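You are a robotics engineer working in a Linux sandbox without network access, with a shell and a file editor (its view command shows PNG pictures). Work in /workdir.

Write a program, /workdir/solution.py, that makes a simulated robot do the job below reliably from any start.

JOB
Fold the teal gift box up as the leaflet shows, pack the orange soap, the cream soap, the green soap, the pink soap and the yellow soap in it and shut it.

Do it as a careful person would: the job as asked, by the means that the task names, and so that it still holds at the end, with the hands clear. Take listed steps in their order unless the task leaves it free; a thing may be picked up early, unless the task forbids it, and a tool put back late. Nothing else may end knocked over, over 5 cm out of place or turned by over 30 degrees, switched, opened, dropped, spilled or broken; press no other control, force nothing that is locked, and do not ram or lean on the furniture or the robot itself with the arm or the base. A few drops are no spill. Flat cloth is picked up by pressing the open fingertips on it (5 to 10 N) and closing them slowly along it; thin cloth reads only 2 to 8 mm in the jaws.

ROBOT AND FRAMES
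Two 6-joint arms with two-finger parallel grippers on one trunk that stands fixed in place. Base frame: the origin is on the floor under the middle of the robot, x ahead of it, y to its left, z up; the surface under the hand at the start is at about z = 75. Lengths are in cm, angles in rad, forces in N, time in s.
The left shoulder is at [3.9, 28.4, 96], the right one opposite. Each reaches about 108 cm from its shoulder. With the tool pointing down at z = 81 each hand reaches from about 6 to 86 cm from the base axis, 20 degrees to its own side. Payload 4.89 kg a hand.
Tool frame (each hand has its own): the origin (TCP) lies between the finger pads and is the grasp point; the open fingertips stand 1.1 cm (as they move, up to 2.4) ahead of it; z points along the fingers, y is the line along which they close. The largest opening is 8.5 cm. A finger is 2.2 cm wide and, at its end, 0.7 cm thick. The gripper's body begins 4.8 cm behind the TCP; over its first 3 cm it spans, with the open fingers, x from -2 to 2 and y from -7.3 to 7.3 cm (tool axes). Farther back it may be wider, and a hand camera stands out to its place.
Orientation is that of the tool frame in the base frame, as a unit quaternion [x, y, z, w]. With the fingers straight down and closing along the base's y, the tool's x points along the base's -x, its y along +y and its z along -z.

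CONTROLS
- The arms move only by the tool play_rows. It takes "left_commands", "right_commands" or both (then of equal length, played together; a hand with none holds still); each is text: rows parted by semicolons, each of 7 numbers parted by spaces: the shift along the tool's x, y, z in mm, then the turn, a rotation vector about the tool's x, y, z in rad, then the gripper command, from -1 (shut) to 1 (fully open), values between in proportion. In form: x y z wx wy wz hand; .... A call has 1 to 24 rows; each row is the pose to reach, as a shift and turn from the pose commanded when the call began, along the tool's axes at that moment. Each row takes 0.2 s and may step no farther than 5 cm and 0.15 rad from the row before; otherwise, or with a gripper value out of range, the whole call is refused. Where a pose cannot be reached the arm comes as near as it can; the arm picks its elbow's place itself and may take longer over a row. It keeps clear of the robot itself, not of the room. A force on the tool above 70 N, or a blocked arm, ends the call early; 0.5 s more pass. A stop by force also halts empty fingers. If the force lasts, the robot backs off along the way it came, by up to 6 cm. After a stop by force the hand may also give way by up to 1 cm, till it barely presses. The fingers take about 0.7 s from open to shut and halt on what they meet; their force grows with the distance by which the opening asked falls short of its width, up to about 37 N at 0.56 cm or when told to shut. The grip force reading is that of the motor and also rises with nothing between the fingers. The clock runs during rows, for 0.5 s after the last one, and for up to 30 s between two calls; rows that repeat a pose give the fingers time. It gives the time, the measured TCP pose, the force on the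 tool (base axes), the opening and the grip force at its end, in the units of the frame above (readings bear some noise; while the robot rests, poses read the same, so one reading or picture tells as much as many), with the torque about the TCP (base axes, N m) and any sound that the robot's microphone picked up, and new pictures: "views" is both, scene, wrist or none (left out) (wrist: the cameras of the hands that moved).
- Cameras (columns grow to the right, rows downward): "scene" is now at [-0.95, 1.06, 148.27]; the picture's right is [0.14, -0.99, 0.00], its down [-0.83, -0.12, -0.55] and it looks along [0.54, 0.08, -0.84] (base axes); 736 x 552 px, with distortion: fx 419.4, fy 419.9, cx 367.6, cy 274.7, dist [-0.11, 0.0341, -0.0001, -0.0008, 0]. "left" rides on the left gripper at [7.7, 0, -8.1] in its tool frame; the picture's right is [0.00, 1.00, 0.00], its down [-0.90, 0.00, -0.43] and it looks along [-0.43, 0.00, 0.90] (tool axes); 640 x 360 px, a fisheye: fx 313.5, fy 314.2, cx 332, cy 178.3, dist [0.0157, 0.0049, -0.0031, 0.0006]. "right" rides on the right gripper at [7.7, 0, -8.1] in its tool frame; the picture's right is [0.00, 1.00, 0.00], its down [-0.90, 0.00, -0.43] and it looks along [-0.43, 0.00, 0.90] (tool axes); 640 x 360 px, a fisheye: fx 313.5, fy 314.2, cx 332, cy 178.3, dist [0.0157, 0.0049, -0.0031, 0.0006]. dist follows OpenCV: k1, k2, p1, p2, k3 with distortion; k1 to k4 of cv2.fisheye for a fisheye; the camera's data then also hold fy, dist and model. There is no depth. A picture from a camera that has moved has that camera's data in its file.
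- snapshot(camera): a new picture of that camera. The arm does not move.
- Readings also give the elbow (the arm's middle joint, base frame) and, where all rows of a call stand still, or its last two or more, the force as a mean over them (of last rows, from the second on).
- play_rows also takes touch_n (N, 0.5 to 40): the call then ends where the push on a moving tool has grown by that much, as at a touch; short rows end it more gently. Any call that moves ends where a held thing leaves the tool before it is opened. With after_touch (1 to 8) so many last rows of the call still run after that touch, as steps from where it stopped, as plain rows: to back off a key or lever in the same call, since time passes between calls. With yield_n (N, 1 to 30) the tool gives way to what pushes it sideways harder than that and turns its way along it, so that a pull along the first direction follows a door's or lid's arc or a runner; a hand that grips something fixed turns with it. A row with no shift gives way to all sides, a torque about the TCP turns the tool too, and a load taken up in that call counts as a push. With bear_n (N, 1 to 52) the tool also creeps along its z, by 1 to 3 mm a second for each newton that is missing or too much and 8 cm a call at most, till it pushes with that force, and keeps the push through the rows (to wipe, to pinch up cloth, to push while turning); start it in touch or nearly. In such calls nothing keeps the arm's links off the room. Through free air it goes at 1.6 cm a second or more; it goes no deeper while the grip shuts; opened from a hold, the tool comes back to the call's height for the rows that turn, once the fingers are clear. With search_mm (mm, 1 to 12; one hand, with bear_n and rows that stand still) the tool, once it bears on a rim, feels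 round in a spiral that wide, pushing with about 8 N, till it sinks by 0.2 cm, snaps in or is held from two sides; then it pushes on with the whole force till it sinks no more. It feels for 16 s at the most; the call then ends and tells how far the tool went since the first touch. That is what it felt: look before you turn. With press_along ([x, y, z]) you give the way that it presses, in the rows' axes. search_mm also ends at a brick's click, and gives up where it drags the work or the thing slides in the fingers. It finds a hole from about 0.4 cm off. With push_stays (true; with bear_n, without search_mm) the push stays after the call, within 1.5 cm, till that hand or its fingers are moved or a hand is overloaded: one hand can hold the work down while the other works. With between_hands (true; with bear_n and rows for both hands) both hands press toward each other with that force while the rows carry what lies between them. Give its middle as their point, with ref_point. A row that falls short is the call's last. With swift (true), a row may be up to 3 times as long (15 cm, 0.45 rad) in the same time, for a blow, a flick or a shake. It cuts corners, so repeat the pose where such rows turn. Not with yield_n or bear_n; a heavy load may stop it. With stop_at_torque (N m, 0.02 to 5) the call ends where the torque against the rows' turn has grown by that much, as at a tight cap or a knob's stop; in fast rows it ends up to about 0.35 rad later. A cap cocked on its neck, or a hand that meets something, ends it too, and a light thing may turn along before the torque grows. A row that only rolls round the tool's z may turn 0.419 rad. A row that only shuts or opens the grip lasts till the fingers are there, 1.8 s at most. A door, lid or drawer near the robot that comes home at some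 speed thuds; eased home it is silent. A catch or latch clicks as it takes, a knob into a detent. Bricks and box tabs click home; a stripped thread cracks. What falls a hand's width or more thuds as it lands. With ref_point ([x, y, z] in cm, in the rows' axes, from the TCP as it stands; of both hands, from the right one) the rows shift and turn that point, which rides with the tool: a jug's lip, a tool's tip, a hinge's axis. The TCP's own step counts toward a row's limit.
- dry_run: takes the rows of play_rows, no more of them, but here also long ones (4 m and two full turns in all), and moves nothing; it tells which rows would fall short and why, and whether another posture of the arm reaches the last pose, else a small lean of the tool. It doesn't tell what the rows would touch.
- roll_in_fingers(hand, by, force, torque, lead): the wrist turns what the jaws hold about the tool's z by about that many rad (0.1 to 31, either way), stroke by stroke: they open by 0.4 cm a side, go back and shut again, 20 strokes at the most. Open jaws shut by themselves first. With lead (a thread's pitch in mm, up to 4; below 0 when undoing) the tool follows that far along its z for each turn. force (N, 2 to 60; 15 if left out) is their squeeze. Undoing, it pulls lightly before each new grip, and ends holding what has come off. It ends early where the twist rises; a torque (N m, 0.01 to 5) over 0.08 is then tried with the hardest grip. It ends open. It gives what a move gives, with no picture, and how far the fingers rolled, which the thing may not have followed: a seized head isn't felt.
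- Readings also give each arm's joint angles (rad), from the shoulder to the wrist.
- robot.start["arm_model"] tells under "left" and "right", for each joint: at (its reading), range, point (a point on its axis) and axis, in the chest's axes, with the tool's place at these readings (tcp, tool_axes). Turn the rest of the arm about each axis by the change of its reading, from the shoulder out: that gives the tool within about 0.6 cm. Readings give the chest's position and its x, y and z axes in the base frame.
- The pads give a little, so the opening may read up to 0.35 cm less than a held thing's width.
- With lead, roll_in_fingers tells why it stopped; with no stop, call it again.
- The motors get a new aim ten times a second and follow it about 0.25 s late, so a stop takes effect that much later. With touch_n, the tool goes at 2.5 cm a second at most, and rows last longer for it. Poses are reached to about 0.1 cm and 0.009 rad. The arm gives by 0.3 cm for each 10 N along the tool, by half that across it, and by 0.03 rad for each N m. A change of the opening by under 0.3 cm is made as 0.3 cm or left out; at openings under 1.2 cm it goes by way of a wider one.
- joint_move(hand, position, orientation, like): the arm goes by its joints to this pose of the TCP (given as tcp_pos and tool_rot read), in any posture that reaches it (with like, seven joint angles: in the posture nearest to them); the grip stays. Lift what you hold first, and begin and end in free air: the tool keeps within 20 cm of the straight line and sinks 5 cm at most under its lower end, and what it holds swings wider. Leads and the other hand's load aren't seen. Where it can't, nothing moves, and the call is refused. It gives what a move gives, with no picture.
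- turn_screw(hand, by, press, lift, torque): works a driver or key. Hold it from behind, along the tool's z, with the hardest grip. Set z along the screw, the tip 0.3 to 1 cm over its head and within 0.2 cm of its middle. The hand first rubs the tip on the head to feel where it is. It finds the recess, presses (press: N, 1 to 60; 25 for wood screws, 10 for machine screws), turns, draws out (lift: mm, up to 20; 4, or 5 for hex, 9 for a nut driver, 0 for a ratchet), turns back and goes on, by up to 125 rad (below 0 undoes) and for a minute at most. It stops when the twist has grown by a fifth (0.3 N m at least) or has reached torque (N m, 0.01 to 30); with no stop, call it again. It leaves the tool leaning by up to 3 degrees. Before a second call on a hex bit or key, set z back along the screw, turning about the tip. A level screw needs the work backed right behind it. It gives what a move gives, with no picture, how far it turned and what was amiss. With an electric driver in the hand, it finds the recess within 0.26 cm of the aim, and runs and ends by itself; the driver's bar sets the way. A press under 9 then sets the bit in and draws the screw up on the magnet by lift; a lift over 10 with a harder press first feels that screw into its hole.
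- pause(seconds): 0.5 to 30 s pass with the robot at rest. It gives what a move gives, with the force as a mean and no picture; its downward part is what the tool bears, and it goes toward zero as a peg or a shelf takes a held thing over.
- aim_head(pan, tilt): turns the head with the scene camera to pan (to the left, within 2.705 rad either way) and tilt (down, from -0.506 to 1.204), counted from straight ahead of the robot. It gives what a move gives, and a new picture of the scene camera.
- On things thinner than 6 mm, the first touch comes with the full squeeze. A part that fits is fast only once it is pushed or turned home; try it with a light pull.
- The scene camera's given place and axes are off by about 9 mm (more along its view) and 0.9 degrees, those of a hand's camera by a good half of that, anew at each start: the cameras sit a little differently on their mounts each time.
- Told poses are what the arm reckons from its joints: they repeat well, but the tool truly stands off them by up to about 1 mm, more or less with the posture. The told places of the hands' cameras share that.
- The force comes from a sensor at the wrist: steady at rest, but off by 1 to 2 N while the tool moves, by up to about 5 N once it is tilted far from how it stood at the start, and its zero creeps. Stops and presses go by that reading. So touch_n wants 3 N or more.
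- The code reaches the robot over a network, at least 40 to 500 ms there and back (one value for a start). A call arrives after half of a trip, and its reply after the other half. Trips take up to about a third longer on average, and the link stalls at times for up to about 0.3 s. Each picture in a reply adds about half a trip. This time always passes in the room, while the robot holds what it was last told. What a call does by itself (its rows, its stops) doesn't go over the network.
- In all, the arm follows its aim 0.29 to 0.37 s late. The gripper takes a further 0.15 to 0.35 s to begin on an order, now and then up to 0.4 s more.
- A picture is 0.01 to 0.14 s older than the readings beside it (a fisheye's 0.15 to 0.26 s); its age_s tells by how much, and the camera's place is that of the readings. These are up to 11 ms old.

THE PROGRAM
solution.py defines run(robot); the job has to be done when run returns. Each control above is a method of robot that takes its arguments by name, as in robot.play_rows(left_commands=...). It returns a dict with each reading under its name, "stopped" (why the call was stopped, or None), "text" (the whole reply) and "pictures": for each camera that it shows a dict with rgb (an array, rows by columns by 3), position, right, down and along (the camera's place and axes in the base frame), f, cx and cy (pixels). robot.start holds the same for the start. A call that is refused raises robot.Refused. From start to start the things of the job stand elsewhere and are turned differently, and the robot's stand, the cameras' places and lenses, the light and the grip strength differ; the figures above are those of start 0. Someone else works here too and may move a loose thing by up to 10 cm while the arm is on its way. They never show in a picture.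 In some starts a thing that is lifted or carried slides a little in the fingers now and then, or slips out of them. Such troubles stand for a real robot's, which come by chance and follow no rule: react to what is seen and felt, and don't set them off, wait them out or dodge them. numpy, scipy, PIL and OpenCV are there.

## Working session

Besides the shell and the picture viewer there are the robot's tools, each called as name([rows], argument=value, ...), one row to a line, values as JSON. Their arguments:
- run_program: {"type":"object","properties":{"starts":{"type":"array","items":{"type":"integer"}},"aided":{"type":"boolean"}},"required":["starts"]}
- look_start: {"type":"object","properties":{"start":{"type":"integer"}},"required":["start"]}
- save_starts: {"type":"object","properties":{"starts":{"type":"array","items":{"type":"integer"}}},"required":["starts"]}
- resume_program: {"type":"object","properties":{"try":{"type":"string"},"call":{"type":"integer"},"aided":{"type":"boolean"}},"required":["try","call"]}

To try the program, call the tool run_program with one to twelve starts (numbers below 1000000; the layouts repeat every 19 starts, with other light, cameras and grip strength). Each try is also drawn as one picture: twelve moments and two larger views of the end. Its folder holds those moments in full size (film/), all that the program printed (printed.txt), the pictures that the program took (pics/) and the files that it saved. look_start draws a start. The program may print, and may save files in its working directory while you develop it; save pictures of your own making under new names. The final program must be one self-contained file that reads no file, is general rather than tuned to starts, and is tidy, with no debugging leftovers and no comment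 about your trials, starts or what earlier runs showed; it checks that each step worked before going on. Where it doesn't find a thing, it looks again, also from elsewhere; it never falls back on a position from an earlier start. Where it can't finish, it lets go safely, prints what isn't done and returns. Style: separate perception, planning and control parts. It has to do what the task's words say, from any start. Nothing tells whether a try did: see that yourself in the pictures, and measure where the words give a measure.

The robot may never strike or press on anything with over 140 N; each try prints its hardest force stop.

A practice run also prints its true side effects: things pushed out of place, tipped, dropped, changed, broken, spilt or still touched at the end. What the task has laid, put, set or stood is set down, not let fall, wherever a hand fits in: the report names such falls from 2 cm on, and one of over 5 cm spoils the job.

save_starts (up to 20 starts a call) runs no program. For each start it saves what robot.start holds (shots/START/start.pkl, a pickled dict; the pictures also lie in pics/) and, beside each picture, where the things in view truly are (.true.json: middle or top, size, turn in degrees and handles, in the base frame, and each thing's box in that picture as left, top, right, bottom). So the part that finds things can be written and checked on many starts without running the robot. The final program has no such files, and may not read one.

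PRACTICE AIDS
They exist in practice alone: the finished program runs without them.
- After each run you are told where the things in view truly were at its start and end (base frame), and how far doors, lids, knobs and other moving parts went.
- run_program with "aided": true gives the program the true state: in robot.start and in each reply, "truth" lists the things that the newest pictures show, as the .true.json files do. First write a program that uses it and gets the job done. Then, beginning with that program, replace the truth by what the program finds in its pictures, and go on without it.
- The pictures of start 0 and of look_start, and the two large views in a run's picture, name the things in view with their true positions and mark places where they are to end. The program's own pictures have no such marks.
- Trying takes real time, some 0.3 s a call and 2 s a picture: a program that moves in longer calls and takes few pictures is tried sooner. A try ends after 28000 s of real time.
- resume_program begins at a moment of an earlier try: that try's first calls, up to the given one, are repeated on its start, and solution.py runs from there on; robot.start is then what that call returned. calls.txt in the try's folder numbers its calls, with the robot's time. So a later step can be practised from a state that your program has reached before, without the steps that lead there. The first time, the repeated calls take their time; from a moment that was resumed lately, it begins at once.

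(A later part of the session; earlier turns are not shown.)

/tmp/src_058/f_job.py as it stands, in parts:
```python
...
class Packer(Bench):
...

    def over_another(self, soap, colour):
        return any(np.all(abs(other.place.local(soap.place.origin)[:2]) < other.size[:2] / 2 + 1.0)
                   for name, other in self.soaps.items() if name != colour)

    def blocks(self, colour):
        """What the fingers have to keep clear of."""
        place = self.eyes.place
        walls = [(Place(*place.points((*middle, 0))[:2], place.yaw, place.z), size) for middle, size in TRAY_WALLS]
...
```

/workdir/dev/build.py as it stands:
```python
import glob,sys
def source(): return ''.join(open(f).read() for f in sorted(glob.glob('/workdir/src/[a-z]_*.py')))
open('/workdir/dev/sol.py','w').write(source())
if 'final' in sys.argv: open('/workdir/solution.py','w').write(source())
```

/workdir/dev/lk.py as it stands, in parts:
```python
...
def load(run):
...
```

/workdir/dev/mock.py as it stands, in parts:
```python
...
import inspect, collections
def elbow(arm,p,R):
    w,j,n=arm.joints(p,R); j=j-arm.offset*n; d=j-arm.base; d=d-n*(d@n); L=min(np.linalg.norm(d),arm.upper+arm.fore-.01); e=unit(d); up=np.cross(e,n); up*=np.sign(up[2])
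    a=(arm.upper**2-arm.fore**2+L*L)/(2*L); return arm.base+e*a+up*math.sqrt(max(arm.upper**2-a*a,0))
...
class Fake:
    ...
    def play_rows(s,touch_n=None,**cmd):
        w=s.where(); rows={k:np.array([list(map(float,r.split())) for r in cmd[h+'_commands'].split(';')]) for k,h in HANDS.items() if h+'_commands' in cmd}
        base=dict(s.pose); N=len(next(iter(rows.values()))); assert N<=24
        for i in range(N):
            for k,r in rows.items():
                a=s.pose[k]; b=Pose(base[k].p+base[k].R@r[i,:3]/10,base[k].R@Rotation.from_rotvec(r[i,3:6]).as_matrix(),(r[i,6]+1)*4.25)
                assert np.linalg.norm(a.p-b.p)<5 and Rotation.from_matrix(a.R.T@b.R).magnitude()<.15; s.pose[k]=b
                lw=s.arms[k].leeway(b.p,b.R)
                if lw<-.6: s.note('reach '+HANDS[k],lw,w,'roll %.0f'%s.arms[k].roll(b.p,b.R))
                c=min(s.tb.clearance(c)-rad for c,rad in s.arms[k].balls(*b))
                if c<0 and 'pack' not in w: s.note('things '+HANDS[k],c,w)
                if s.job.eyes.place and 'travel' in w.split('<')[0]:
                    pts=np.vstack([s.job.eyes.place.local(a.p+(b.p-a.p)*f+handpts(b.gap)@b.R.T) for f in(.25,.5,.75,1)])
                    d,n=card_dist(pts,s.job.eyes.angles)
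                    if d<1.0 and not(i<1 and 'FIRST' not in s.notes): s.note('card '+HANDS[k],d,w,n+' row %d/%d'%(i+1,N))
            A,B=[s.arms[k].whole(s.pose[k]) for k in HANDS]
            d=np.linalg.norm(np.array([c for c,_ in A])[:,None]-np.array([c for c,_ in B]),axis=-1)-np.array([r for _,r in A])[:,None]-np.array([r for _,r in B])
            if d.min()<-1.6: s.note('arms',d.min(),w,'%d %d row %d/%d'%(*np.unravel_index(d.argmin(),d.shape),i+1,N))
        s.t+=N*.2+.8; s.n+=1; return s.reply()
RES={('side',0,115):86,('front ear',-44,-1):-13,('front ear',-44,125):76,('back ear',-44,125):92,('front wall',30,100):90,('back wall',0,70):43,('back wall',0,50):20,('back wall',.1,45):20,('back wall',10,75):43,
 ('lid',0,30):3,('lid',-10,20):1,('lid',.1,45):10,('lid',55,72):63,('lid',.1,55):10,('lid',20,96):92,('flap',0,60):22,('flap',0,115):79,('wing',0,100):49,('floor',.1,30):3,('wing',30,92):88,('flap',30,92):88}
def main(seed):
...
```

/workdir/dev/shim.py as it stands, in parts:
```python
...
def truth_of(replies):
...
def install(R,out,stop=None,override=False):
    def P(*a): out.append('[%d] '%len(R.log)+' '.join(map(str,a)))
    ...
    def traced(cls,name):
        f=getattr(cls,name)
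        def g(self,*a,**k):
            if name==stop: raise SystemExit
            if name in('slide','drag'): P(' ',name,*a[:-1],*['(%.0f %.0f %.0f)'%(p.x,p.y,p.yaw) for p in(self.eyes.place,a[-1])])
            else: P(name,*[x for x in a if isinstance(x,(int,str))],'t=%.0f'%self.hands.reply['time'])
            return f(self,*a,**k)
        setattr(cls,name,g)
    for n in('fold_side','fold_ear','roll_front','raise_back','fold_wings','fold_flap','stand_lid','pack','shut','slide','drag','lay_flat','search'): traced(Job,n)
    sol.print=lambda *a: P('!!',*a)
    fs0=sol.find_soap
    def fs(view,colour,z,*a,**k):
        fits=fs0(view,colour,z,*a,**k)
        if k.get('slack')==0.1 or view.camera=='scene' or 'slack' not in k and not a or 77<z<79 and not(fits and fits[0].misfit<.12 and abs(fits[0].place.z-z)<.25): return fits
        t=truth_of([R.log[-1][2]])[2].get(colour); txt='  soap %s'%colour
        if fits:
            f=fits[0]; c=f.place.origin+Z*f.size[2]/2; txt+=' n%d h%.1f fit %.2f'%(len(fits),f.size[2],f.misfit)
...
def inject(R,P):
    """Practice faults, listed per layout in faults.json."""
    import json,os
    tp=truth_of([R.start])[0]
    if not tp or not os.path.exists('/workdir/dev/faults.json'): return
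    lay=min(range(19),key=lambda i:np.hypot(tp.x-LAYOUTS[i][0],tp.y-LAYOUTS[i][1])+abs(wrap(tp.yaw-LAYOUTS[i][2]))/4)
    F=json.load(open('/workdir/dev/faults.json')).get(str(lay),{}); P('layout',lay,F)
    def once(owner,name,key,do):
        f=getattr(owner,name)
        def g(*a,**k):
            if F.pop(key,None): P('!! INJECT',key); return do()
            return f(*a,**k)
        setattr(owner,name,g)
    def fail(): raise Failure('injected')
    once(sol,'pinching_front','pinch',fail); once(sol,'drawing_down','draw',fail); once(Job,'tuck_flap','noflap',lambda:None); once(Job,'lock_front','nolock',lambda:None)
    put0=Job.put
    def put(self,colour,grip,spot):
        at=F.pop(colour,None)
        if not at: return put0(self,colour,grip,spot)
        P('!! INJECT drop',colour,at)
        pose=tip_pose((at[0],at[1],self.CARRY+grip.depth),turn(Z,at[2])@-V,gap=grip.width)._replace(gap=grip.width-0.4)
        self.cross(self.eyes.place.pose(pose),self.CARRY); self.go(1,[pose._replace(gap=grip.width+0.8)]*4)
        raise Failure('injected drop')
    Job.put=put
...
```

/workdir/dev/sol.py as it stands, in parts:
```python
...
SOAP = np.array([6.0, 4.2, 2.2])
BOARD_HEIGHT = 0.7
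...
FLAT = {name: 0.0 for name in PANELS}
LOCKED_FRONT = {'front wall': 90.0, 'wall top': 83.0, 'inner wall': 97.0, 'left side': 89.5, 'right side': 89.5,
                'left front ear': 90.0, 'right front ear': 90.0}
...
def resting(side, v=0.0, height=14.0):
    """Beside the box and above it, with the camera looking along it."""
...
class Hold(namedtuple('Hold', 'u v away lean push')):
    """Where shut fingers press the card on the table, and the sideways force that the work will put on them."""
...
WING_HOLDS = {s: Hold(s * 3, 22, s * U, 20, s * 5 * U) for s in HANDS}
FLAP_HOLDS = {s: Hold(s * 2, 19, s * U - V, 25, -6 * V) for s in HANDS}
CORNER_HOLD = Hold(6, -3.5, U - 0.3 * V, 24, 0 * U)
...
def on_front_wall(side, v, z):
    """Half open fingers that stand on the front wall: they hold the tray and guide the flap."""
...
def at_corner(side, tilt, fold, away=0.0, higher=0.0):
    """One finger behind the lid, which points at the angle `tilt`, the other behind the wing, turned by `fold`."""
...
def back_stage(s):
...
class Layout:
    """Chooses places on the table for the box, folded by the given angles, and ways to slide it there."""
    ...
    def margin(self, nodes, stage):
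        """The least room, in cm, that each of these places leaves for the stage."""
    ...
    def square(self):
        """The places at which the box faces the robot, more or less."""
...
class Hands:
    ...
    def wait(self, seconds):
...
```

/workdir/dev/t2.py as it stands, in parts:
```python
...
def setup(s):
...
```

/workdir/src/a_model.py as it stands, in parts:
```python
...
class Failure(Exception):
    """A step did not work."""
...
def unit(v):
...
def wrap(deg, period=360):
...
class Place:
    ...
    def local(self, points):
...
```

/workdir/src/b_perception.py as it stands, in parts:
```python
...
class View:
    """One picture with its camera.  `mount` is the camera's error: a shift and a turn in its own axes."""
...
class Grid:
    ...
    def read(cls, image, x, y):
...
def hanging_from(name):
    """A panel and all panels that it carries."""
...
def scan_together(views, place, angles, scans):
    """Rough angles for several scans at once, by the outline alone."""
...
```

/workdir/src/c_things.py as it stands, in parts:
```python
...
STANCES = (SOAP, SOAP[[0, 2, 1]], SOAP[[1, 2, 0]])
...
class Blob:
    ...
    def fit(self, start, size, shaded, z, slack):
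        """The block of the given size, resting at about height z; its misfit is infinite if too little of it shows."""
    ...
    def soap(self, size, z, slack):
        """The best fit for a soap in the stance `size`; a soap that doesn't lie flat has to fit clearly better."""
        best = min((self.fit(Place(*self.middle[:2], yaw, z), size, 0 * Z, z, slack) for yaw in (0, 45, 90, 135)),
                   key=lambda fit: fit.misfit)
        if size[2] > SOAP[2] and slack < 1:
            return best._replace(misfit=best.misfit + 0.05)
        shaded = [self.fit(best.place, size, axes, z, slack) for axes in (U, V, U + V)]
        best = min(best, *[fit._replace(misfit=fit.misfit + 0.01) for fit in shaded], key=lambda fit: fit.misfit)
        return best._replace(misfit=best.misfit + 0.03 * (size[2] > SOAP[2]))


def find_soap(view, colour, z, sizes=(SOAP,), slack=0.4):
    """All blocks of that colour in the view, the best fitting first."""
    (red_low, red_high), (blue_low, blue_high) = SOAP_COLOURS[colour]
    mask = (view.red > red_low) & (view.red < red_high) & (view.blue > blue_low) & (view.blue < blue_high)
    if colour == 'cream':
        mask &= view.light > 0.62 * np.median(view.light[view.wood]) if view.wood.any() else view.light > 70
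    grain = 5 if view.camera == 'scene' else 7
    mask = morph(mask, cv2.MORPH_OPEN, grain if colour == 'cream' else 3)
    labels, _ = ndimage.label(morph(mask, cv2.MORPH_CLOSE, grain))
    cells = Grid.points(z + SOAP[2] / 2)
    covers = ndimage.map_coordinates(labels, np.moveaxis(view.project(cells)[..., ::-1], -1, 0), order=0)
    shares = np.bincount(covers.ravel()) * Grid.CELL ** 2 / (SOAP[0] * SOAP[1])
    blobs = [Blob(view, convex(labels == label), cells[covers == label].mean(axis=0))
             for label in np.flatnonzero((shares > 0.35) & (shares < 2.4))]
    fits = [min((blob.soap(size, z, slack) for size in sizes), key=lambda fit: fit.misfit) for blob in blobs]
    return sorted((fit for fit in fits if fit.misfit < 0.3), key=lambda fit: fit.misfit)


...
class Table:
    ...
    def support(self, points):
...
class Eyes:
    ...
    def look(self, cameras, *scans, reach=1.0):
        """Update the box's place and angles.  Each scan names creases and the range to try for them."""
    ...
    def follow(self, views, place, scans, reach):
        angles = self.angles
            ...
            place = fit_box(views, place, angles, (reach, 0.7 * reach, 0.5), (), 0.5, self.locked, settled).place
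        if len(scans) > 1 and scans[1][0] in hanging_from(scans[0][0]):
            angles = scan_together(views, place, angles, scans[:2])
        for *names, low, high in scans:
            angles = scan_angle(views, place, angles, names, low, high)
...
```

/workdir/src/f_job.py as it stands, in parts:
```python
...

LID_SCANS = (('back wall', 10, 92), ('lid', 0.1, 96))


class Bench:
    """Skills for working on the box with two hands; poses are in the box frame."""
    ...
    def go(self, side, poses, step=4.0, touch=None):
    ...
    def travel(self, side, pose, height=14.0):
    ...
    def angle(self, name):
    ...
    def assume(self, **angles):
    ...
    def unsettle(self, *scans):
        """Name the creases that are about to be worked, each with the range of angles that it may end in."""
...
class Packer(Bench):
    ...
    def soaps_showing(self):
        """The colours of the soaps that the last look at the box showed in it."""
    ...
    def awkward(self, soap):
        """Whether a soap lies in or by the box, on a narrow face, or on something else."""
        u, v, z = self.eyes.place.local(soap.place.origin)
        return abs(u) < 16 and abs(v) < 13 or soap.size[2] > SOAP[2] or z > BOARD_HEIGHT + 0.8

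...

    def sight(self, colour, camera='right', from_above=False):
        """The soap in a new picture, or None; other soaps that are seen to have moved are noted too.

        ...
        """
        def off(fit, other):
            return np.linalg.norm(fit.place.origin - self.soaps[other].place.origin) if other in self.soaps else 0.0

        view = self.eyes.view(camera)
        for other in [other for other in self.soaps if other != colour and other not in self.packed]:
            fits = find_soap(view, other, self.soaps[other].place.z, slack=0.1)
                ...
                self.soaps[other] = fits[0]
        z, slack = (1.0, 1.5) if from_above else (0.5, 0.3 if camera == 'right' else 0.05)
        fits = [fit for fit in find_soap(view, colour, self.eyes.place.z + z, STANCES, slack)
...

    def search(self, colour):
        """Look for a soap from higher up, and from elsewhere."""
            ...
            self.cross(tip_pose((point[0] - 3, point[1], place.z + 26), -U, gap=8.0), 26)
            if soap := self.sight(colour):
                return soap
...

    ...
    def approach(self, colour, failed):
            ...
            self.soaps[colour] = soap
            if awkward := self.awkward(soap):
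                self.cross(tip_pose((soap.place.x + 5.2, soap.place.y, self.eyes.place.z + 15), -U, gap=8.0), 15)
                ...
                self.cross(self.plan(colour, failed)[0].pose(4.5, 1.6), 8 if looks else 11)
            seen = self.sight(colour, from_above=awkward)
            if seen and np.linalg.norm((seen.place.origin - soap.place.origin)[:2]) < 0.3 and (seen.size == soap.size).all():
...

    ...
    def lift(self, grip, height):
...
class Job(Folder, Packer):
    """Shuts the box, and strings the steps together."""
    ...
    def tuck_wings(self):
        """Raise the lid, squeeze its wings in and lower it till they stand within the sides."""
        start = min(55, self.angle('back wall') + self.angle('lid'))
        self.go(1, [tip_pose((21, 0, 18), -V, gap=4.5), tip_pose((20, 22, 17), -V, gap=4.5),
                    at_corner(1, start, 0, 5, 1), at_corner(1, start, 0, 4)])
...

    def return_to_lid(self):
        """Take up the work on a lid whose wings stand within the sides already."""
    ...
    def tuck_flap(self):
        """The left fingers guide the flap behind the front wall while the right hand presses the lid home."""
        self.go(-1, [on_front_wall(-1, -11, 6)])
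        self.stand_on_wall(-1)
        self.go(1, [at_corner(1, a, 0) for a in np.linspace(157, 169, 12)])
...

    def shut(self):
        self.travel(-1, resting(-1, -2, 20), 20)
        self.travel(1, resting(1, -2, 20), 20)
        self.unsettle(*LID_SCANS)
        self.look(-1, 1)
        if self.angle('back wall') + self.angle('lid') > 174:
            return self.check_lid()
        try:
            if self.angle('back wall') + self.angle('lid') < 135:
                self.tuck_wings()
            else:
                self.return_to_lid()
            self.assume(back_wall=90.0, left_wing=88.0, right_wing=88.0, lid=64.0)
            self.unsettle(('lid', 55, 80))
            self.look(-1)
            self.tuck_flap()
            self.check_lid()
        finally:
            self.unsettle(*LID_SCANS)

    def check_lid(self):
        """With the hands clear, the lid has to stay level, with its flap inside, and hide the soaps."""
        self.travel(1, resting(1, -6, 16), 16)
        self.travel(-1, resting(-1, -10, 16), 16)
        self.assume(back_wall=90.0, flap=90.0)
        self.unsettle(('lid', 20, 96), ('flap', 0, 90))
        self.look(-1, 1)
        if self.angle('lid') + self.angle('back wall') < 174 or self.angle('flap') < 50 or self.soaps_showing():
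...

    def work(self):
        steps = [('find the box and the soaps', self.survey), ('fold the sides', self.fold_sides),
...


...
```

```bash
cd /workdir; cat > dev/ed.py <<'E'
def edit(p,*pairs):
    p='/workdir/src/'+p; s=open(p).read()
    for a,b in pairs:
        if isinstance(a,tuple):
            i=s.index(a[0]); j=s.index(a[1],i); s=s[:i]+b+s[j:]
        else:
            assert s.count(a)==1,(p,a,s.count(a)); s=s.replace(a,b)
    open(p,'w').write(s)
E
cd dev; python3 - <<'E'
from ed import edit
edit('c_things.py',("        if len(scans) > 1 and scans[1][0] in hanging_from(scans[0][0]):\n            angles = scan_together(views, place, angles, scans[:2])\n",
"        if len(wide := [scan for scan in scans if scan[-1] - scan[-2] > 72]) > 1:\n            angles = scan_together(views, place, angles, wide)\n"))
edit('f_job.py',("LID_SCANS = (('back wall', 10, 92), ('lid', 0.1, 96))\n\n\n",""),
(("    def shut(self):","    def work("),'''    def shut(self):
        try:
            if self.angle('back wall') < 75:
                self.tuck_wings()
                self.tuck_flap()
            elif self.angle('lid') < 82:
                self.return_to_lid()
                self.tuck_flap()
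            self.check_lid()
        finally:
            self.unsettle(('back wall', 10, 92), ('lid', 0.1, 96))

    def check_lid(self):
        """With the hands clear, the lid has to stay level, with its flap inside, and hide the soaps."""
        self.travel(1, resting(1, 1, 16), 16)
        self.travel(-1, resting(-1, -10, 16), 16)
        self.assume(back_wall=90.0, lid=90.0, flap=90.0)
        self.unsettle(('lid', 30, 96), ('flap', 0, 90))
        self.look(1)
        if self.angle('flap') < 52:
            raise Failure('the flap is outside the box')
        self.unsettle(('lid', 30, 96))
        self.look(-1, 1)
        if self.angle('lid') + self.angle('back wall') < 174 or self.soaps_showing():
            raise Failure('the lid is not shut')

'''),
('''        start = min(55, self.angle('back wall') + self.angle('lid'))
''','''        self.travel(-1, resting(-1, -2, 20), 20)
        self.travel(1, resting(1, -2, 20), 20)
        self.assume(lid=4.0)
        self.unsettle(('back wall', 10, 75), ('lid', 0.1, 55))
        self.look(-1, 1)
        start = min(55, self.angle('back wall') + self.angle('lid'))
'''),
('''        self.go(-1, [on_front_wall(-1, -11, 6)])
''','''        self.assume(back_wall=90.0, left_wing=88.0, right_wing=88.0, lid=64.0)
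        self.unsettle(('lid', 55, 72))
        self.look(-1)
        self.go(-1, [on_front_wall(-1, -11, 6)])
'''))
E
python3 build.py; cat > t17.py <<'E'
from lk import *
for a in sys.argv[1:]:
    run,colour,calls=a.split(':'); d=load(run); M=d['looks'][-1]['mounts']
    for c in map(int,calls.split(',')):
        n,k,r=d['log'][c-1]; v=View('right',r['pictures']['right'],M['right'].copy()); t=shim.truth_of([r])[2].get(colour)
        if not t: continue
        fits=[f for f in find_soap(v,colour,76,STANCES,1.5) if np.hypot(f.place.x-t['centre'][0],f.place.y-t['centre'][1])<8]
        print(run,c,colour,'cam',np.round(v.origin-t['centre']),'tilt',t['tilt'],'z',t['centre'][2],*['h%.1f fit %.2f err %.2f %.2f %.2f %.0f'%(f.size[2],f.misfit,*(f.place.origin+Z*f.size[2]/2-t['centre']),wrap(f.place.yaw-t['yaw'],180)) for f in fits])
E
python3 t17.py 058_start20:cream:295,301,303 058_start20:green:305 058_start20:pink:305 058_start23:green:391,393,395,399 058_start23:yellow:391,395  058_start23:cream:391,395 058_start36:yellow:382,384,386 058_start36:pink:382 058_start36:green:382; grep -A8 INJECT ../runs/058_start{19,22,24,37}/trace.txt | grep 'soap\|INJ' | cut -c9-150
```

```text
058_start20 295 cream cam [-8. -1. 22.] tilt 0 z 78.6 h2.2 fit 0.09 err 0.42 -0.07 -0.36 0
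058_start20 301 cream cam [-15.  -7.  32.] tilt 0 z 78.6 h2.2 fit 0.11 err 0.87 0.25 -1.45 -2
058_start20 303 cream cam [-19. -27.  32.] tilt 0 z 78.6 h2.2 fit 0.16 err 0.87 0.99 -1.20 -1
058_start20 305 green cam [-11.  -2.  34.] tilt 0 z 76.8 h2.2 fit 0.06 err 0.19 -0.20 -0.05 -2
058_start20 305 pink cam [-12.   9.  34.] tilt 0 z 76.8 h2.2 fit 0.03 err 0.13 -0.26 -0.00 0
058_start23 391 green cam [-7. -1. 23.] tilt 90 z 77.4 h4.2 fit 0.08 err -0.89 -0.28 1.98 1
058_start23 393 green cam [ 1. -8. 16.] tilt 90 z 77.4 h2.2 fit 0.28 err 0.48 3.42 -2.90 2
058_start23 395 green cam [-10.   0.  34.] tilt 90 z 77.4 h4.2 fit 0.10 err -1.06 -0.15 2.48 1
058_start23 399 green cam [-10.   0.  34.] tilt 90 z 77.4 h4.2 fit 0.10 err 0.55 -0.21 -1.14 1
058_start23 391 yellow cam [-8. 13. 24.] tilt 0 z 76.8 h2.2 fit 0.04 err 0.50 -0.51 -0.80 -0
058_start23 395 yellow cam [-11.  15.  34.] tilt 0 z 76.8 h2.2 fit 0.03 err 0.66 -0.66 -1.31 -0
058_start23 391 cream cam [-13. -10.  24.] tilt 0 z 76.4 h2.2 fit 0.08 err 0.35 0.36 -0.36 2
058_start23 395 cream cam [-16.  -9.  35.] tilt 0 z 76.4 h2.2 fit 0.05 err 0.56 0.35 -0.85 2
058_start36 382 yellow cam [-5.  1. 22.] tilt 90 z 77.4 h4.2 fit 0.07 err -0.06 -0.06 -0.01 -0
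058_start36 384 yellow cam [-8.  1. 15.] tilt 90 z 77.4 h4.2 fit 0.23 err -0.07 0.00 0.07 2
058_start36 386 yellow cam [-7.  1. 15.] tilt 90 z 77.4 h4.2 fit 0.22 err -0.07 -0.02 0.06 2
058_start36 382 pink cam [-11.   0.  23.] tilt 0 z 76.4 h2.2 fit 0.08 err -0.61 0.07 1.25 -1
058_start36 382 green cam [ -6. -11.  23.] tilt 0 z 76.4 h2.2 fit 0.05 err 0.20 0.25 -0.31 -0
058_start19/trace.txt:[324] !! INJECT drop cream [11.2, -2, 0]
058_start19/trace.txt-[329]   soap cream n2 h2.2 fit 0.04 at 39.0 7.0 76.5 -14
058_start19/trace.txt-[329]   soap cream n1 h2.2 fit 0.08 at 38.5 7.4 78.4 -14
058_start19/trace.txt-[331]   soap cream n1 h2.2 fit 0.06 at 38.9 6.7 76.3 -13
058_start19/trace.txt-[331]   soap cream n1 h2.2 fit 0.26 at 38.9 6.8 78.0 167
058_start19/trace.txt-[337]   soap cream n1 h2.2 fit 0.03 err 0.11 0.14 -0.17 1 true [43.1, 25.8, 82.4] -105.0 tilt 180
058_start22/trace.txt:[355] !! INJECT drop green [-2.0, 0.2, 0]
058_start22/trace.txt-[360]   soap green n1 h4.2 fit 0.19 err 0.26 0.05 0.26 0 true [41.6, 18.8, 77.4] -94.0 tilt 90
058_start22/trace.txt-[360]   soap green n1 h2.2 fit 0.21 err 1.29 -0.01 1.31 1 true [41.6, 18.8, 77.4] -94.0 tilt 90
058_start22/trace.txt-[362]   soap green n1 h4.2 fit 0.13 err 0.19 0.03 0.05 0 true [41.6, 18.8, 77.4] -94.0 tilt 90
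058_start22/trace.txt-[362]   soap green n1 h2.2 fit 0.21 err -0.41 0.09 1.16 0 true [41.6, 18.8, 77.4] -94.0 tilt 90
058_start22/trace.txt-[375]   soap green n1 h2.2 fit 0.04 err 0.22 0.08 -0.10 -0 true [48.4, -13.1, 76.8] -90.0 tilt 0
058_start22/trace.txt-[375]   soap green n1 h2.2 fit 0.07 err -0.22 0.09 0.78 1 true [48.4, -13.1, 76.8] -90.0 tilt 0
058_start24/trace.txt:[298] !! INJECT drop orange [9.6, 0, 10]
058_start24/trace.txt-[303]   soap orange n1 h4.2 fit 0.15 err 0.30 0.01 -0.12 -1 true [44.8, 15.1, 77.4] 168.0 tilt 90
058_start24/trace.txt-[303]   soap orange NONE true [44.8, 15.1, 77.4] 168.0 tilt 90
058_start24/trace.txt-[305]   soap orange n1 h4.2 fit 0.21 err -0.19 0.12 0.10 -0 true [44.8, 15.1, 77.4] 168.0 tilt 90
058_start24/trace.txt-[305]   soap orange n1 h2.2 fit 0.30 err -0.21 0.03 1.15 -1 true [44.8, 15.1, 77.4] 168.0 tilt 90
058_start24/trace.txt-[307]   soap orange n1 h4.2 fit 0.21 err -0.21 0.12 0.12 -0 true [44.8, 15.1, 77.4] 168.0 tilt 90
058_start24/trace.txt-[307]   soap orange NONE true [44.8, 15.1, 77.4] 168.0 tilt 90
```

```bash
cd /workdir/dev; python3 - <<'E'
from ed import edit
edit('c_things.py',(("        if size[2] > SOAP[2] and slack < 1:","\n\ndef find_soap("),'''        standing, from_above = size[2] > SOAP[2], unit(self.view.origin - self.middle)[2] > 0.93
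        if from_above or not standing:
            shaded = [self.fit(best.place, size, axes, z, slack) for axes in (U, V, U + V)]
            best = min(best, *[fit._replace(misfit=fit.misfit + 0.01) for fit in shaded], key=lambda fit: fit.misfit)
        return best._replace(misfit=best.misfit + 0.05 * standing)
'''))
edit('f_job.py',(("    def sight(self, colour","        def off("),'''    def over_another(self, soap, colour):
        return any(np.all(abs(other.place.local(soap.place.origin)[:2]) < other.size[:2] / 2)
                   for name, other in self.soaps.items() if name != colour)

    def sight(self, colour, camera='right'):
        """The soap in a new picture, or None; other soaps that are seen to have moved are noted too."""
'''),
("        view = self.eyes.view(camera)\n        for other in",'''        def best(height):
            fits = find_soap(view, colour, self.eyes.place.z + height, STANCES, 0.3 if camera == 'right' else 0.05)
            fits = [fit for fit in fits if self.table.support(fit.place.origin) > -2 and off(fit, colour) < 45]
            return min(fits, key=lambda fit: fit.misfit + 0.008 * min(off(fit, colour), 20), default=None)

        view = self.eyes.view(camera)
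        for other in'''),
(("        z, slack = (1.0, 1.5)","    def search("),'''        soap = best(0.5)
        return best(0.5 + SOAP[2]) if soap and self.over_another(soap, colour) else soap

'''),
("            if awkward := self.awkward(soap):","            if self.awkward(soap):"),
("self.sight(colour, from_above=awkward)","self.sight(colour)"),
("z > BOARD_HEIGHT + 0.8","z > BOARD_HEIGHT + 1.0"))
E
python3 build.py; sed -i 's/76,STANCES,1.5/75.5,STANCES,0.3/' t17.py; python3 t17.py 058_start20:cream:295,301 058_start23:green:391,395,399  058_start23:cream:391 058_start36:yellow:382,384 058_start22:green:360,362 058_start24:orange:303,305
python3 - <<'E'
s=open('mock.py').read()
s=s.replace("('flap',0,60):22,('flap',0,115):79","('flap',0,40):22,('flap',0,100):79,('flap',0,90):72,('lid',30,96):92").replace("d.min()<-1.6","d.min()<ARMS").replace("def elbow","ARMS=0.8\ndef elbow")
open('mock.py','w').write(s)
s=open('shim.py').read()
s=s.replace("'lay_flat'","'put_back'").replace("""        P('!! INJECT drop',colour,at)
""","""        P('!! INJECT drop',colour,at); self.lift(grip,self.CARRY)
""")
s=s.replace("once(Job,'tuck_flap','noflap',lambda:None)","once(Job,'tuck_flap','noflap',fail)")
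s=s.replace("""    put0=Job.put
""","""    flap0=Job.tuck_flap
    def unguided(self):
        if not F.pop('unguided',None): return flap0(self)
        P('!! INJECT unguided'); self.assume(back_wall=90.0, left_wing=88.0, right_wing=88.0, lid=64.0)
        self.go(1, [at_corner(1, a, 0) for a in np.linspace(157, 185, 26)]); self.hands.wait(14); self.go(1, [at_corner(1, 185, 0, 0, 2)], 0.5)
    Job.tuck_flap=unguided
    put0=Job.put
""")
open('shim.py','w').write(s)
E
time (seq 0 18 | OMP_NUM_THREADS=1 xargs -P 2 -I{} sh -c 'python3 mock.py {} > /tmp/mk{} 2>&1'); for i in $(seq 0 18); do cat /tmp/mk$i; done | cut -c1-260 | grep -v '^The box'
```

```text
058_start20 295 cream cam [-8. -1. 22.] tilt 0 z 78.6 h2.2 fit 0.11 err 0.87 0.07 -1.81 -2
058_start20 301 cream cam [-15.  -7.  32.] tilt 0 z 78.6 h2.2 fit 0.11 err 1.12 0.36 -1.95 -2
058_start23 391 green cam [-7. -1. 23.] tilt 90 z 77.4 h4.2 fit 0.14 err 0.16 -0.12 -0.05 -0
058_start23 395 green cam [-10.   0.  34.] tilt 90 z 77.4 h4.2 fit 0.15 err -0.23 -0.16 0.30 1
058_start23 399 green cam [-10.   0.  34.] tilt 90 z 77.4 h4.2 fit 0.16 err -0.27 -0.18 0.31 0
058_start23 391 cream cam [-13. -10.  24.] tilt 0 z 76.4 h2.2 fit 0.08 err 0.14 0.20 0.07 2
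058_start36 382 yellow cam [-5.  1. 22.] tilt 90 z 77.4 h4.2 fit 0.10 err -0.09 -0.06 0.10 -0
058_start36 384 yellow cam [-8.  1. 15.] tilt 90 z 77.4 h4.2 fit 0.26 err 0.56 -0.13 0.17 0
058_start22 360 green cam [-5.  1. 22.] tilt 90 z 77.4 h4.2 fit 0.14 err 0.08 0.06 0.01 1
058_start22 362 green cam [-7.  1. 15.] tilt 90 z 77.4 h4.2 fit 0.13 err 0.19 0.03 0.05 0
058_start24 303 orange cam [-7.  0. 23.] tilt 90 z 77.4 h4.2 fit 0.12 err -0.27 0.05 0.42 1
058_start24 305 orange cam [-2. -7. 15.] tilt 90 z 77.4 h4.2 fit 0.21 err -0.20 0.12 0.10 -0
0 t 909 calls 327 pics 74 worker 1 fold_sides:slide(-1,)(43 19 -100) roll_front:slide(1,)(51 13 -90) raise_back:slide(1,)(34 13 -95) fold_wings:slide(1,)(36 18 -90) fold_flap:slide(1,)(34 13 -95) pack_soaps:slide(1,)(46 22 -110) w4 w4 w6 w4 w6
    arms 0.5 fold<fold_side<fold_sides 9 10 row 15/15
    card right -0.1 travel<raise_back lid row 5/15
    card right 0.0 travel<check_lid<shut lid row 2/5
1 t 872 calls 312 pics 70 worker -1 fold_sides:slide(1,)(52 6 -80) raise_back:slide(1,)(40 0 -85) fold_wings:slide(1,)(39 7 -90) pack_soaps:slide(1,)(46 12 -100) w4 w6 w4 w6 w4
    card left -0.1 travel<raise_back lid row 5/15
    card right 0.0 travel<check_lid<shut lid row 2/5
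2 t 928 calls 337 pics 77 worker -1 fold_sides:drag()(51 21 -124) fold_sides:slide(1,)(46 16 -80) fold_ears:slide(1,)(46 18 -90) roll_front:slide(1,)(51 18 -80) raise_back:slide(1,)(34 16 -95) fold_wings:slide(1,)(36 15 -70) fold_flap:slide(1,)(34 16 -95) pack
    things right -0.4 travel<park<survey 
    card left -0.1 travel<raise_back lid row 3/15
    card right 0.0 travel<check_lid<shut lid row 2/5
3 t 926 calls 338 pics 77 worker -1 fold_sides:drag()(38 13 -82) fold_sides:slide(-1,)(39 18 -90) fold_ears:slide(1,)(43 10 -90) roll_front:slide(-1,)(49 10 -75) raise_back:slide(-1,)(31 19 -105) fold_wings:slide(1,)(31 13 -75) fold_flap:slide(1,)(33 10 -90) p
    things right -4.9 travel<park<survey 
    card left -0.1 travel<raise_back lid row 5/15
    card right 0.0 travel<check_lid<shut lid row 2/5
4 t 867 calls 312 pics 72 worker 1 fold_sides:slide(-1,)(43 9 -90) roll_front:slide(1,)(52 9 -90) raise_back:slide(1,)(39 6 -95) fold_wings:slide(1,)(39 0 -85) pack_soaps:slide(1,)(45 4 -90) w4 w4 w4 w6 w6
    things right -4.4 travel<park<survey 
    card right -0.1 travel<raise_back lid row 5/15
    card right 0.0 travel<check_lid<shut lid row 2/5
5 t 890 calls 318 pics 71 worker -1 fold_sides:drag()(43 22 -8) fold_sides:slide(1,)(52 16 -90) raise_back:slide(1,)(43 10 -90) fold_wings:slide(1,)(42 24 -105) pack_soaps:slide(1,)(48 22 -110) w4 w4 w4 w6 w6
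    arms -0.8 travel<hold_floor<fold_side<fold_sides 9 10 row 20/21
    arms -0.8 travel<hold<hold_floor<fold_side<fold_sides 9 10 row 1/6
    card left -0.1 travel<raise_back lid row 5/15
    arms -0.6 fold<fold_flap 10 9 row 14/14
    card right 0.0 travel<check_lid<shut lid row 2/5
6 t 861 calls 308 pics 68 worker -1 fold_ears:slide(1,)(49 16 -80) raise_back:slide(1,)(33 15 -90) pack_soaps:slide(1,)(40 16 -95) w4 w4 w6 w4 w6
    card left -0.1 travel<raise_back lid row 5/15
    card right 0.0 travel<check_lid<shut lid row 2/5
7 t 878 calls 316 pics 70 worker 1 fold_ears:slide(1,)(40 3 -90) roll_front:slide(1,)(48 0 -70) raise_back:slide(1,)(30 1 -80) pack_soaps:slide(1,)(36 4 -90) w4 w4 w6 w4 w6
    card right -0.1 travel<raise_back lid row 5/15
    card right 0.0 travel<check_lid<shut lid row 2/5
8 t 847 calls 303 pics 68 worker -1 fold_sides:slide(1,)(49 19 -80) raise_back:slide(1,)(34 13 -85) pack_soaps:slide(1,)(40 16 -95) w4 w4 w4 w6 w6
    card left -0.1 travel<raise_back lid row 5/15
    card right 0.0 travel<check_lid<shut lid row 2/5
9 t 865 calls 310 pics 70 worker 1 fold_ears:slide(1,)(42 10 -90) roll_front:slide(1,)(49 9 -75) raise_back:slide(-1,)(31 6 -80) pack_soaps:slide(-1,)(37 12 -90) w4 w4 w6 w4 w6
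    card right -0.1 travel<raise_back lid row 5/15
    card right 0.0 travel<check_lid<shut lid row 2/5
10 t 955 calls 351 pics 79 worker 1 fold_sides:drag()(47 21 -99) fold_sides:slide(1,)(45 19 -90) fold_ears:slide(-1,)(46 15 -75) roll_front:slide(-1,)(52 15 -80) raise_back:slide(1,)(37 18 -100) fold_wings:slide(1,)(37 13 -70) fold_wings:slide(1,)(39 12 -70) f
    reach right -1.1 raise_back roll 56
    reach right -0.7 travel<raise_back roll 56
    card right -0.1 travel<raise_back lid row 5/15
    things left -0.2 lift_edge<fold<fold_wings 
    things left -0.1 fold<fold_wings 
    things left -0.4 tuck_wings<shut 
    card right 0.0 travel<check_lid<shut lid row 2/5
11 t 854 calls 303 pics 68 worker -1 fold_sides:slide(1,)(55 21 -85) raise_back:slide(1,)(34 25 -100) pack_soaps:slide(1,)(46 28 -110) w4 w4 w6 w4 w6
    card left -0.1 travel<raise_back lid row 5/15
    arms -0.3 fold<fold_flap 10 9 row 14/14
    card right 0.0 travel<check_lid<shut lid row 2/5
12 t 867 calls 312 pics 69 worker -1 fold_sides:drag()(49 17 -109) fold_sides:slide(-1,)(52 21 -80) raise_back:slide(1,)(39 13 -85) pack_soaps:slide(1,)(48 24 -110) w4 w4 w6 w4 w6
    things right -2.1 travel<park<survey 
    card left -0.1 travel<raise_back lid row 3/15
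    card right 0.0 travel<check_lid<shut lid row 2/5
13 t 883 calls 315 pics 70 worker -1 fold_ears:slide(1,)(49 13 -80) raise_back:slide(1,)(36 9 -80) fold_wings:slide(1,)(36 18 -90) pack_soaps:slide(1,)(46 24 -110) w4 w4 w4 w6 w6
    card left -0.1 travel<raise_back lid row 3/15
    card right 0.0 travel<check_lid<shut lid row 2/5
14 t 841 calls 302 pics 68 worker 1 fold_sides:slide(1,)(49 6 -85) raise_back:slide(1,)(34 3 -80) pack_soaps:slide(1,)(40 4 -90) w4 w4 w6 w4 w6
    things right -0.2 travel<park<survey 
    card right -0.1 travel<raise_back lid row 5/15
    card right 0.0 travel<check_lid<shut lid row 2/5
15 t 929 calls 336 pics 76 worker -1 fold_ears:slide(1,)(45 16 -90) fold_ears:slide(1,)(48 21 -90) roll_front:slide(-1,)(52 18 -85) raise_back:slide(-1,)(36 25 -105) fold_wings:slide(1,)(34 19 -75) fold_flap:slide(1,)(34 24 -105) pack_soaps:slide(1,)(49 25 -11
    card left -0.1 travel<raise_back lid row 5/15
    arms -0.5 fold<fold_flap 10 9 row 14/14
    things left -0.5 tuck_wings<shut 
    card right 0.0 travel<check_lid<shut lid row 2/5
16 t 898 calls 322 pics 72 worker -1 fold_ears:slide(1,)(48 18 -80) roll_front:slide(-1,)(51 13 -90) raise_back:slide(1,)(30 16 -90) fold_wings:slide(1,)(37 21 -95) pack_soaps:slide(1,)(45 22 -105) w4 w4 w6 w4 w6
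    things right -1.1 travel<park<survey 
    card left -0.1 travel<raise_back lid row 5/15
    card right 0.0 travel<check_lid<shut lid row 2/5
17 t 912 calls 329 pics 74 worker -1 fold_ears:slide(1,)(46 16 -85) roll_front:slide(1,)(51 13 -90) raise_back:slide(1,)(39 15 -100) fold_wings:slide(1,)(30 18 -90) fold_flap:slide(1,)(34 16 -100) pack_soaps:slide(1,)(43 19 -100) w4 w4 w6 w4 w6
    card left -0.1 travel<raise_back lid row 5/15
    card right 0.0 travel<check_lid<shut lid row 2/5
18 t 932 calls 335 pics 76 worker -1 fold_ears:slide(-1,)(43 12 -80) fold_ears:slide(-1,)(46 16 -90) roll_front:slide(-1,)(48 15 -75) raise_back:slide(1,)(30 24 -110) fold_wings:slide(1,)(31 10 -70) fold_flap:slide(1,)(30 24 -110) pack_soaps:slide(1,)(43 15 -9
    card left -0.1 travel<raise_back lid row 5/15
    arms -0.7 fold<fold_flap 10 9 row 14/14
    card right 0.0 travel<check_lid<shut lid row 2/5
real	7m0.294s
user	11m54.827s
sys	1m26.952s
```

```bash
cd /workdir/dev; cat > t18.py <<'E'
from t2 import *
from multiprocessing import Pool
def one(seed):
    start,T,tp,v,soaps,arms,tb=setup(seed)
    L=Layout(tb,arms,{**FLAT,**LOCKED_FRONT,'left back ear':90,'right back ear':90}); N=L.square(); txt='%2d'%seed
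    for s in(1,-1):
        st=back_stage(s); m=L.margin(N,st); i=m.argmax()
        txt+=' | %2d: %.1f at %s; no lid pts %.1f; no pair %.1f'%(s,m[i],N[i].round().astype(int).tolist(),L.margin(N,st._replace(footing=st.footing[4:])).max(),L.margin(N,st._replace(pairs=())).max())
    return txt
print('\n'.join(Pool(2).map(one,range(19))))
E
OMP_NUM_THREADS=1 python3 t18.py
```

```text
 0 |  1: 2.9 at [34, 14, -95]; no lid pts 2.9; no pair 2.9 | -1: 2.6 at [38, 18, -110]; no lid pts 2.6; no pair 2.6
 1 |  1: 1.8 at [39, 18, -105]; no lid pts 1.8; no pair 1.8 | -1: 3.5 at [39, 3, -90]; no lid pts 3.5; no pair 3.5
 2 |  1: 1.0 at [32, 16, -90]; no lid pts 1.0; no pair 1.0 | -1: 3.5 at [34, 16, -95]; no lid pts 3.5; no pair 3.5
 3 |  1: 1.5 at [30, 4, -70]; no lid pts 1.5; no pair 1.5 | -1: 3.5 at [32, 20, -105]; no lid pts 3.6; no pair 3.5
 4 |  1: 3.0 at [40, 16, -110]; no lid pts 3.0; no pair 3.0 | -1: 3.0 at [40, 12, -110]; no lid pts 3.0; no pair 3.0
 5 |  1: 0.6 at [38, 18, -100]; no lid pts 0.6; no pair 0.6 | -1: 5.0 at [42, 16, -100]; no lid pts 5.0; no pair 5.0
 6 |  1: 0.6 at [32, 16, -90]; no lid pts 0.6; no pair 0.6 | -1: 5.4 at [38, 16, -105]; no lid pts 5.4; no pair 5.4
 7 |  1: 5.0 at [32, 9, -90]; no lid pts 5.0; no pair 5.0 | -1: 2.6 at [30, -2, -90]; no lid pts 2.6; no pair 2.6
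 8 |  1: 0.5 at [32, 16, -90]; no lid pts 0.5; no pair 0.5 | -1: 5.2 at [38, 18, -100]; no lid pts 5.2; no pair 5.2
 9 |  1: 3.7 at [32, 12, -90]; no lid pts 3.7; no pair 3.7 | -1: 3.5 at [32, 18, -110]; no lid pts 3.5; no pair 3.5
10 |  1: 0.5 at [38, 18, -100]; no lid pts 0.6; no pair 0.5 | -1: 0.5 at [38, 20, -100]; no lid pts 0.5; no pair 0.5
11 |  1: 0.5 at [32, 16, -90]; no lid pts 0.5; no pair 0.5 | -1: 4.5 at [36, 22, -100]; no lid pts 4.5; no pair 4.5
12 |  1: 0.0 at [38, 20, -110]; no lid pts 0.0; no pair 0.0 | -1: 4.9 at [42, 16, -95]; no lid pts 4.9; no pair 4.9
13 |  1: 0.8 at [32, 16, -90]; no lid pts 0.8; no pair 0.8 | -1: 5.2 at [36, 14, -90]; no lid pts 5.2; no pair 5.2
14 |  1: 2.7 at [34, 14, -95]; no lid pts 2.7; no pair 2.7 | -1: 4.9 at [36, 2, -90]; no lid pts 4.9; no pair 4.9
15 |  1: -0.5 at [32, 18, -90]; no lid pts -0.5; no pair -0.5 | -1: 2.4 at [36, 26, -105]; no lid pts 2.4; no pair 2.4
16 |  1: 0.5 at [28, 8, -70]; no lid pts 0.5; no pair 0.5 | -1: 4.7 at [36, 21, -100]; no lid pts 4.7; no pair 4.7
17 |  1: 1.9 at [32, 15, -90]; no lid pts 1.9; no pair 1.9 | -1: 4.1 at [38, 20, -105]; no lid pts 4.1; no pair 4.1
18 |  1: 1.0 at [32, 16, -90]; no lid pts 1.0; no pair 1.0 | -1: 1.5 at [30, 24, -110]; no lid pts 1.5; no pair 1.5
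```

```bash
cd /workdir/dev; python3 - <<'E'
from ed import edit
edit('d_planning.py',("Hold(s * 2, 19, s * U - V, 25, -6 * V)","Hold(s * 3, 19, s * U - 0.8 * V, 26, -6 * V)"))
E
python3 build.py; echo '{"1":{"cream":[-6,3,20]},"17":{"yellow":[7.5,0.5,0]},"8":{"green":[10.2,-2,0]},"6":{"noflap":1},"13":{"unguided":1},"16":{"pink":[1.5,-0.6,25]},"2":{"orange":[12.0,1,25]}}' > faults.json
echo 11 18 | tr ' ' '\n' | OMP_NUM_THREADS=1 xargs -P 2 -I{} sh -c 'python3 mock.py {} > /tmp/mk{} 2>&1'; cat /tmp/mk11 /tmp/mk18 | cut -c1-200; cat ../solution.py; ls resume.json; python3 -m pyflakes sol.py 2>&1 | head
```

```text
The box is folded, packed and shut.
11 t 854 calls 303 pics 68 worker -1 fold_sides:slide(1,)(55 21 -85) raise_back:slide(1,)(34 25 -100) pack_soaps:slide(1,)(46 28 -110) w4 w4 w6 w4 w6
    card left -0.1 travel<raise_back lid row 5/15
    card right 0.0 travel<check_lid<shut lid row 2/5
The box is folded, packed and shut.
18 t 932 calls 335 pics 76 worker -1 fold_ears:slide(-1,)(43 12 -80) fold_ears:slide(-1,)(46 16 -90) roll_front:slide(-1,)(48 15 -75) raise_back:slide(1,)(30 24 -110) fold_wings:slide(1,)(31 10 -70) f
    card left -0.1 travel<raise_back lid row 5/15
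    card right 0.0 travel<check_lid<shut lid row 2/5
import sys; sys.path.insert(0,'/workdir/dev')
import shim
def run(robot): shim.main(robot,show=0)
python3.13: No module named pyflakes
ls: cannot access 'resume.json': No such file or directory
```

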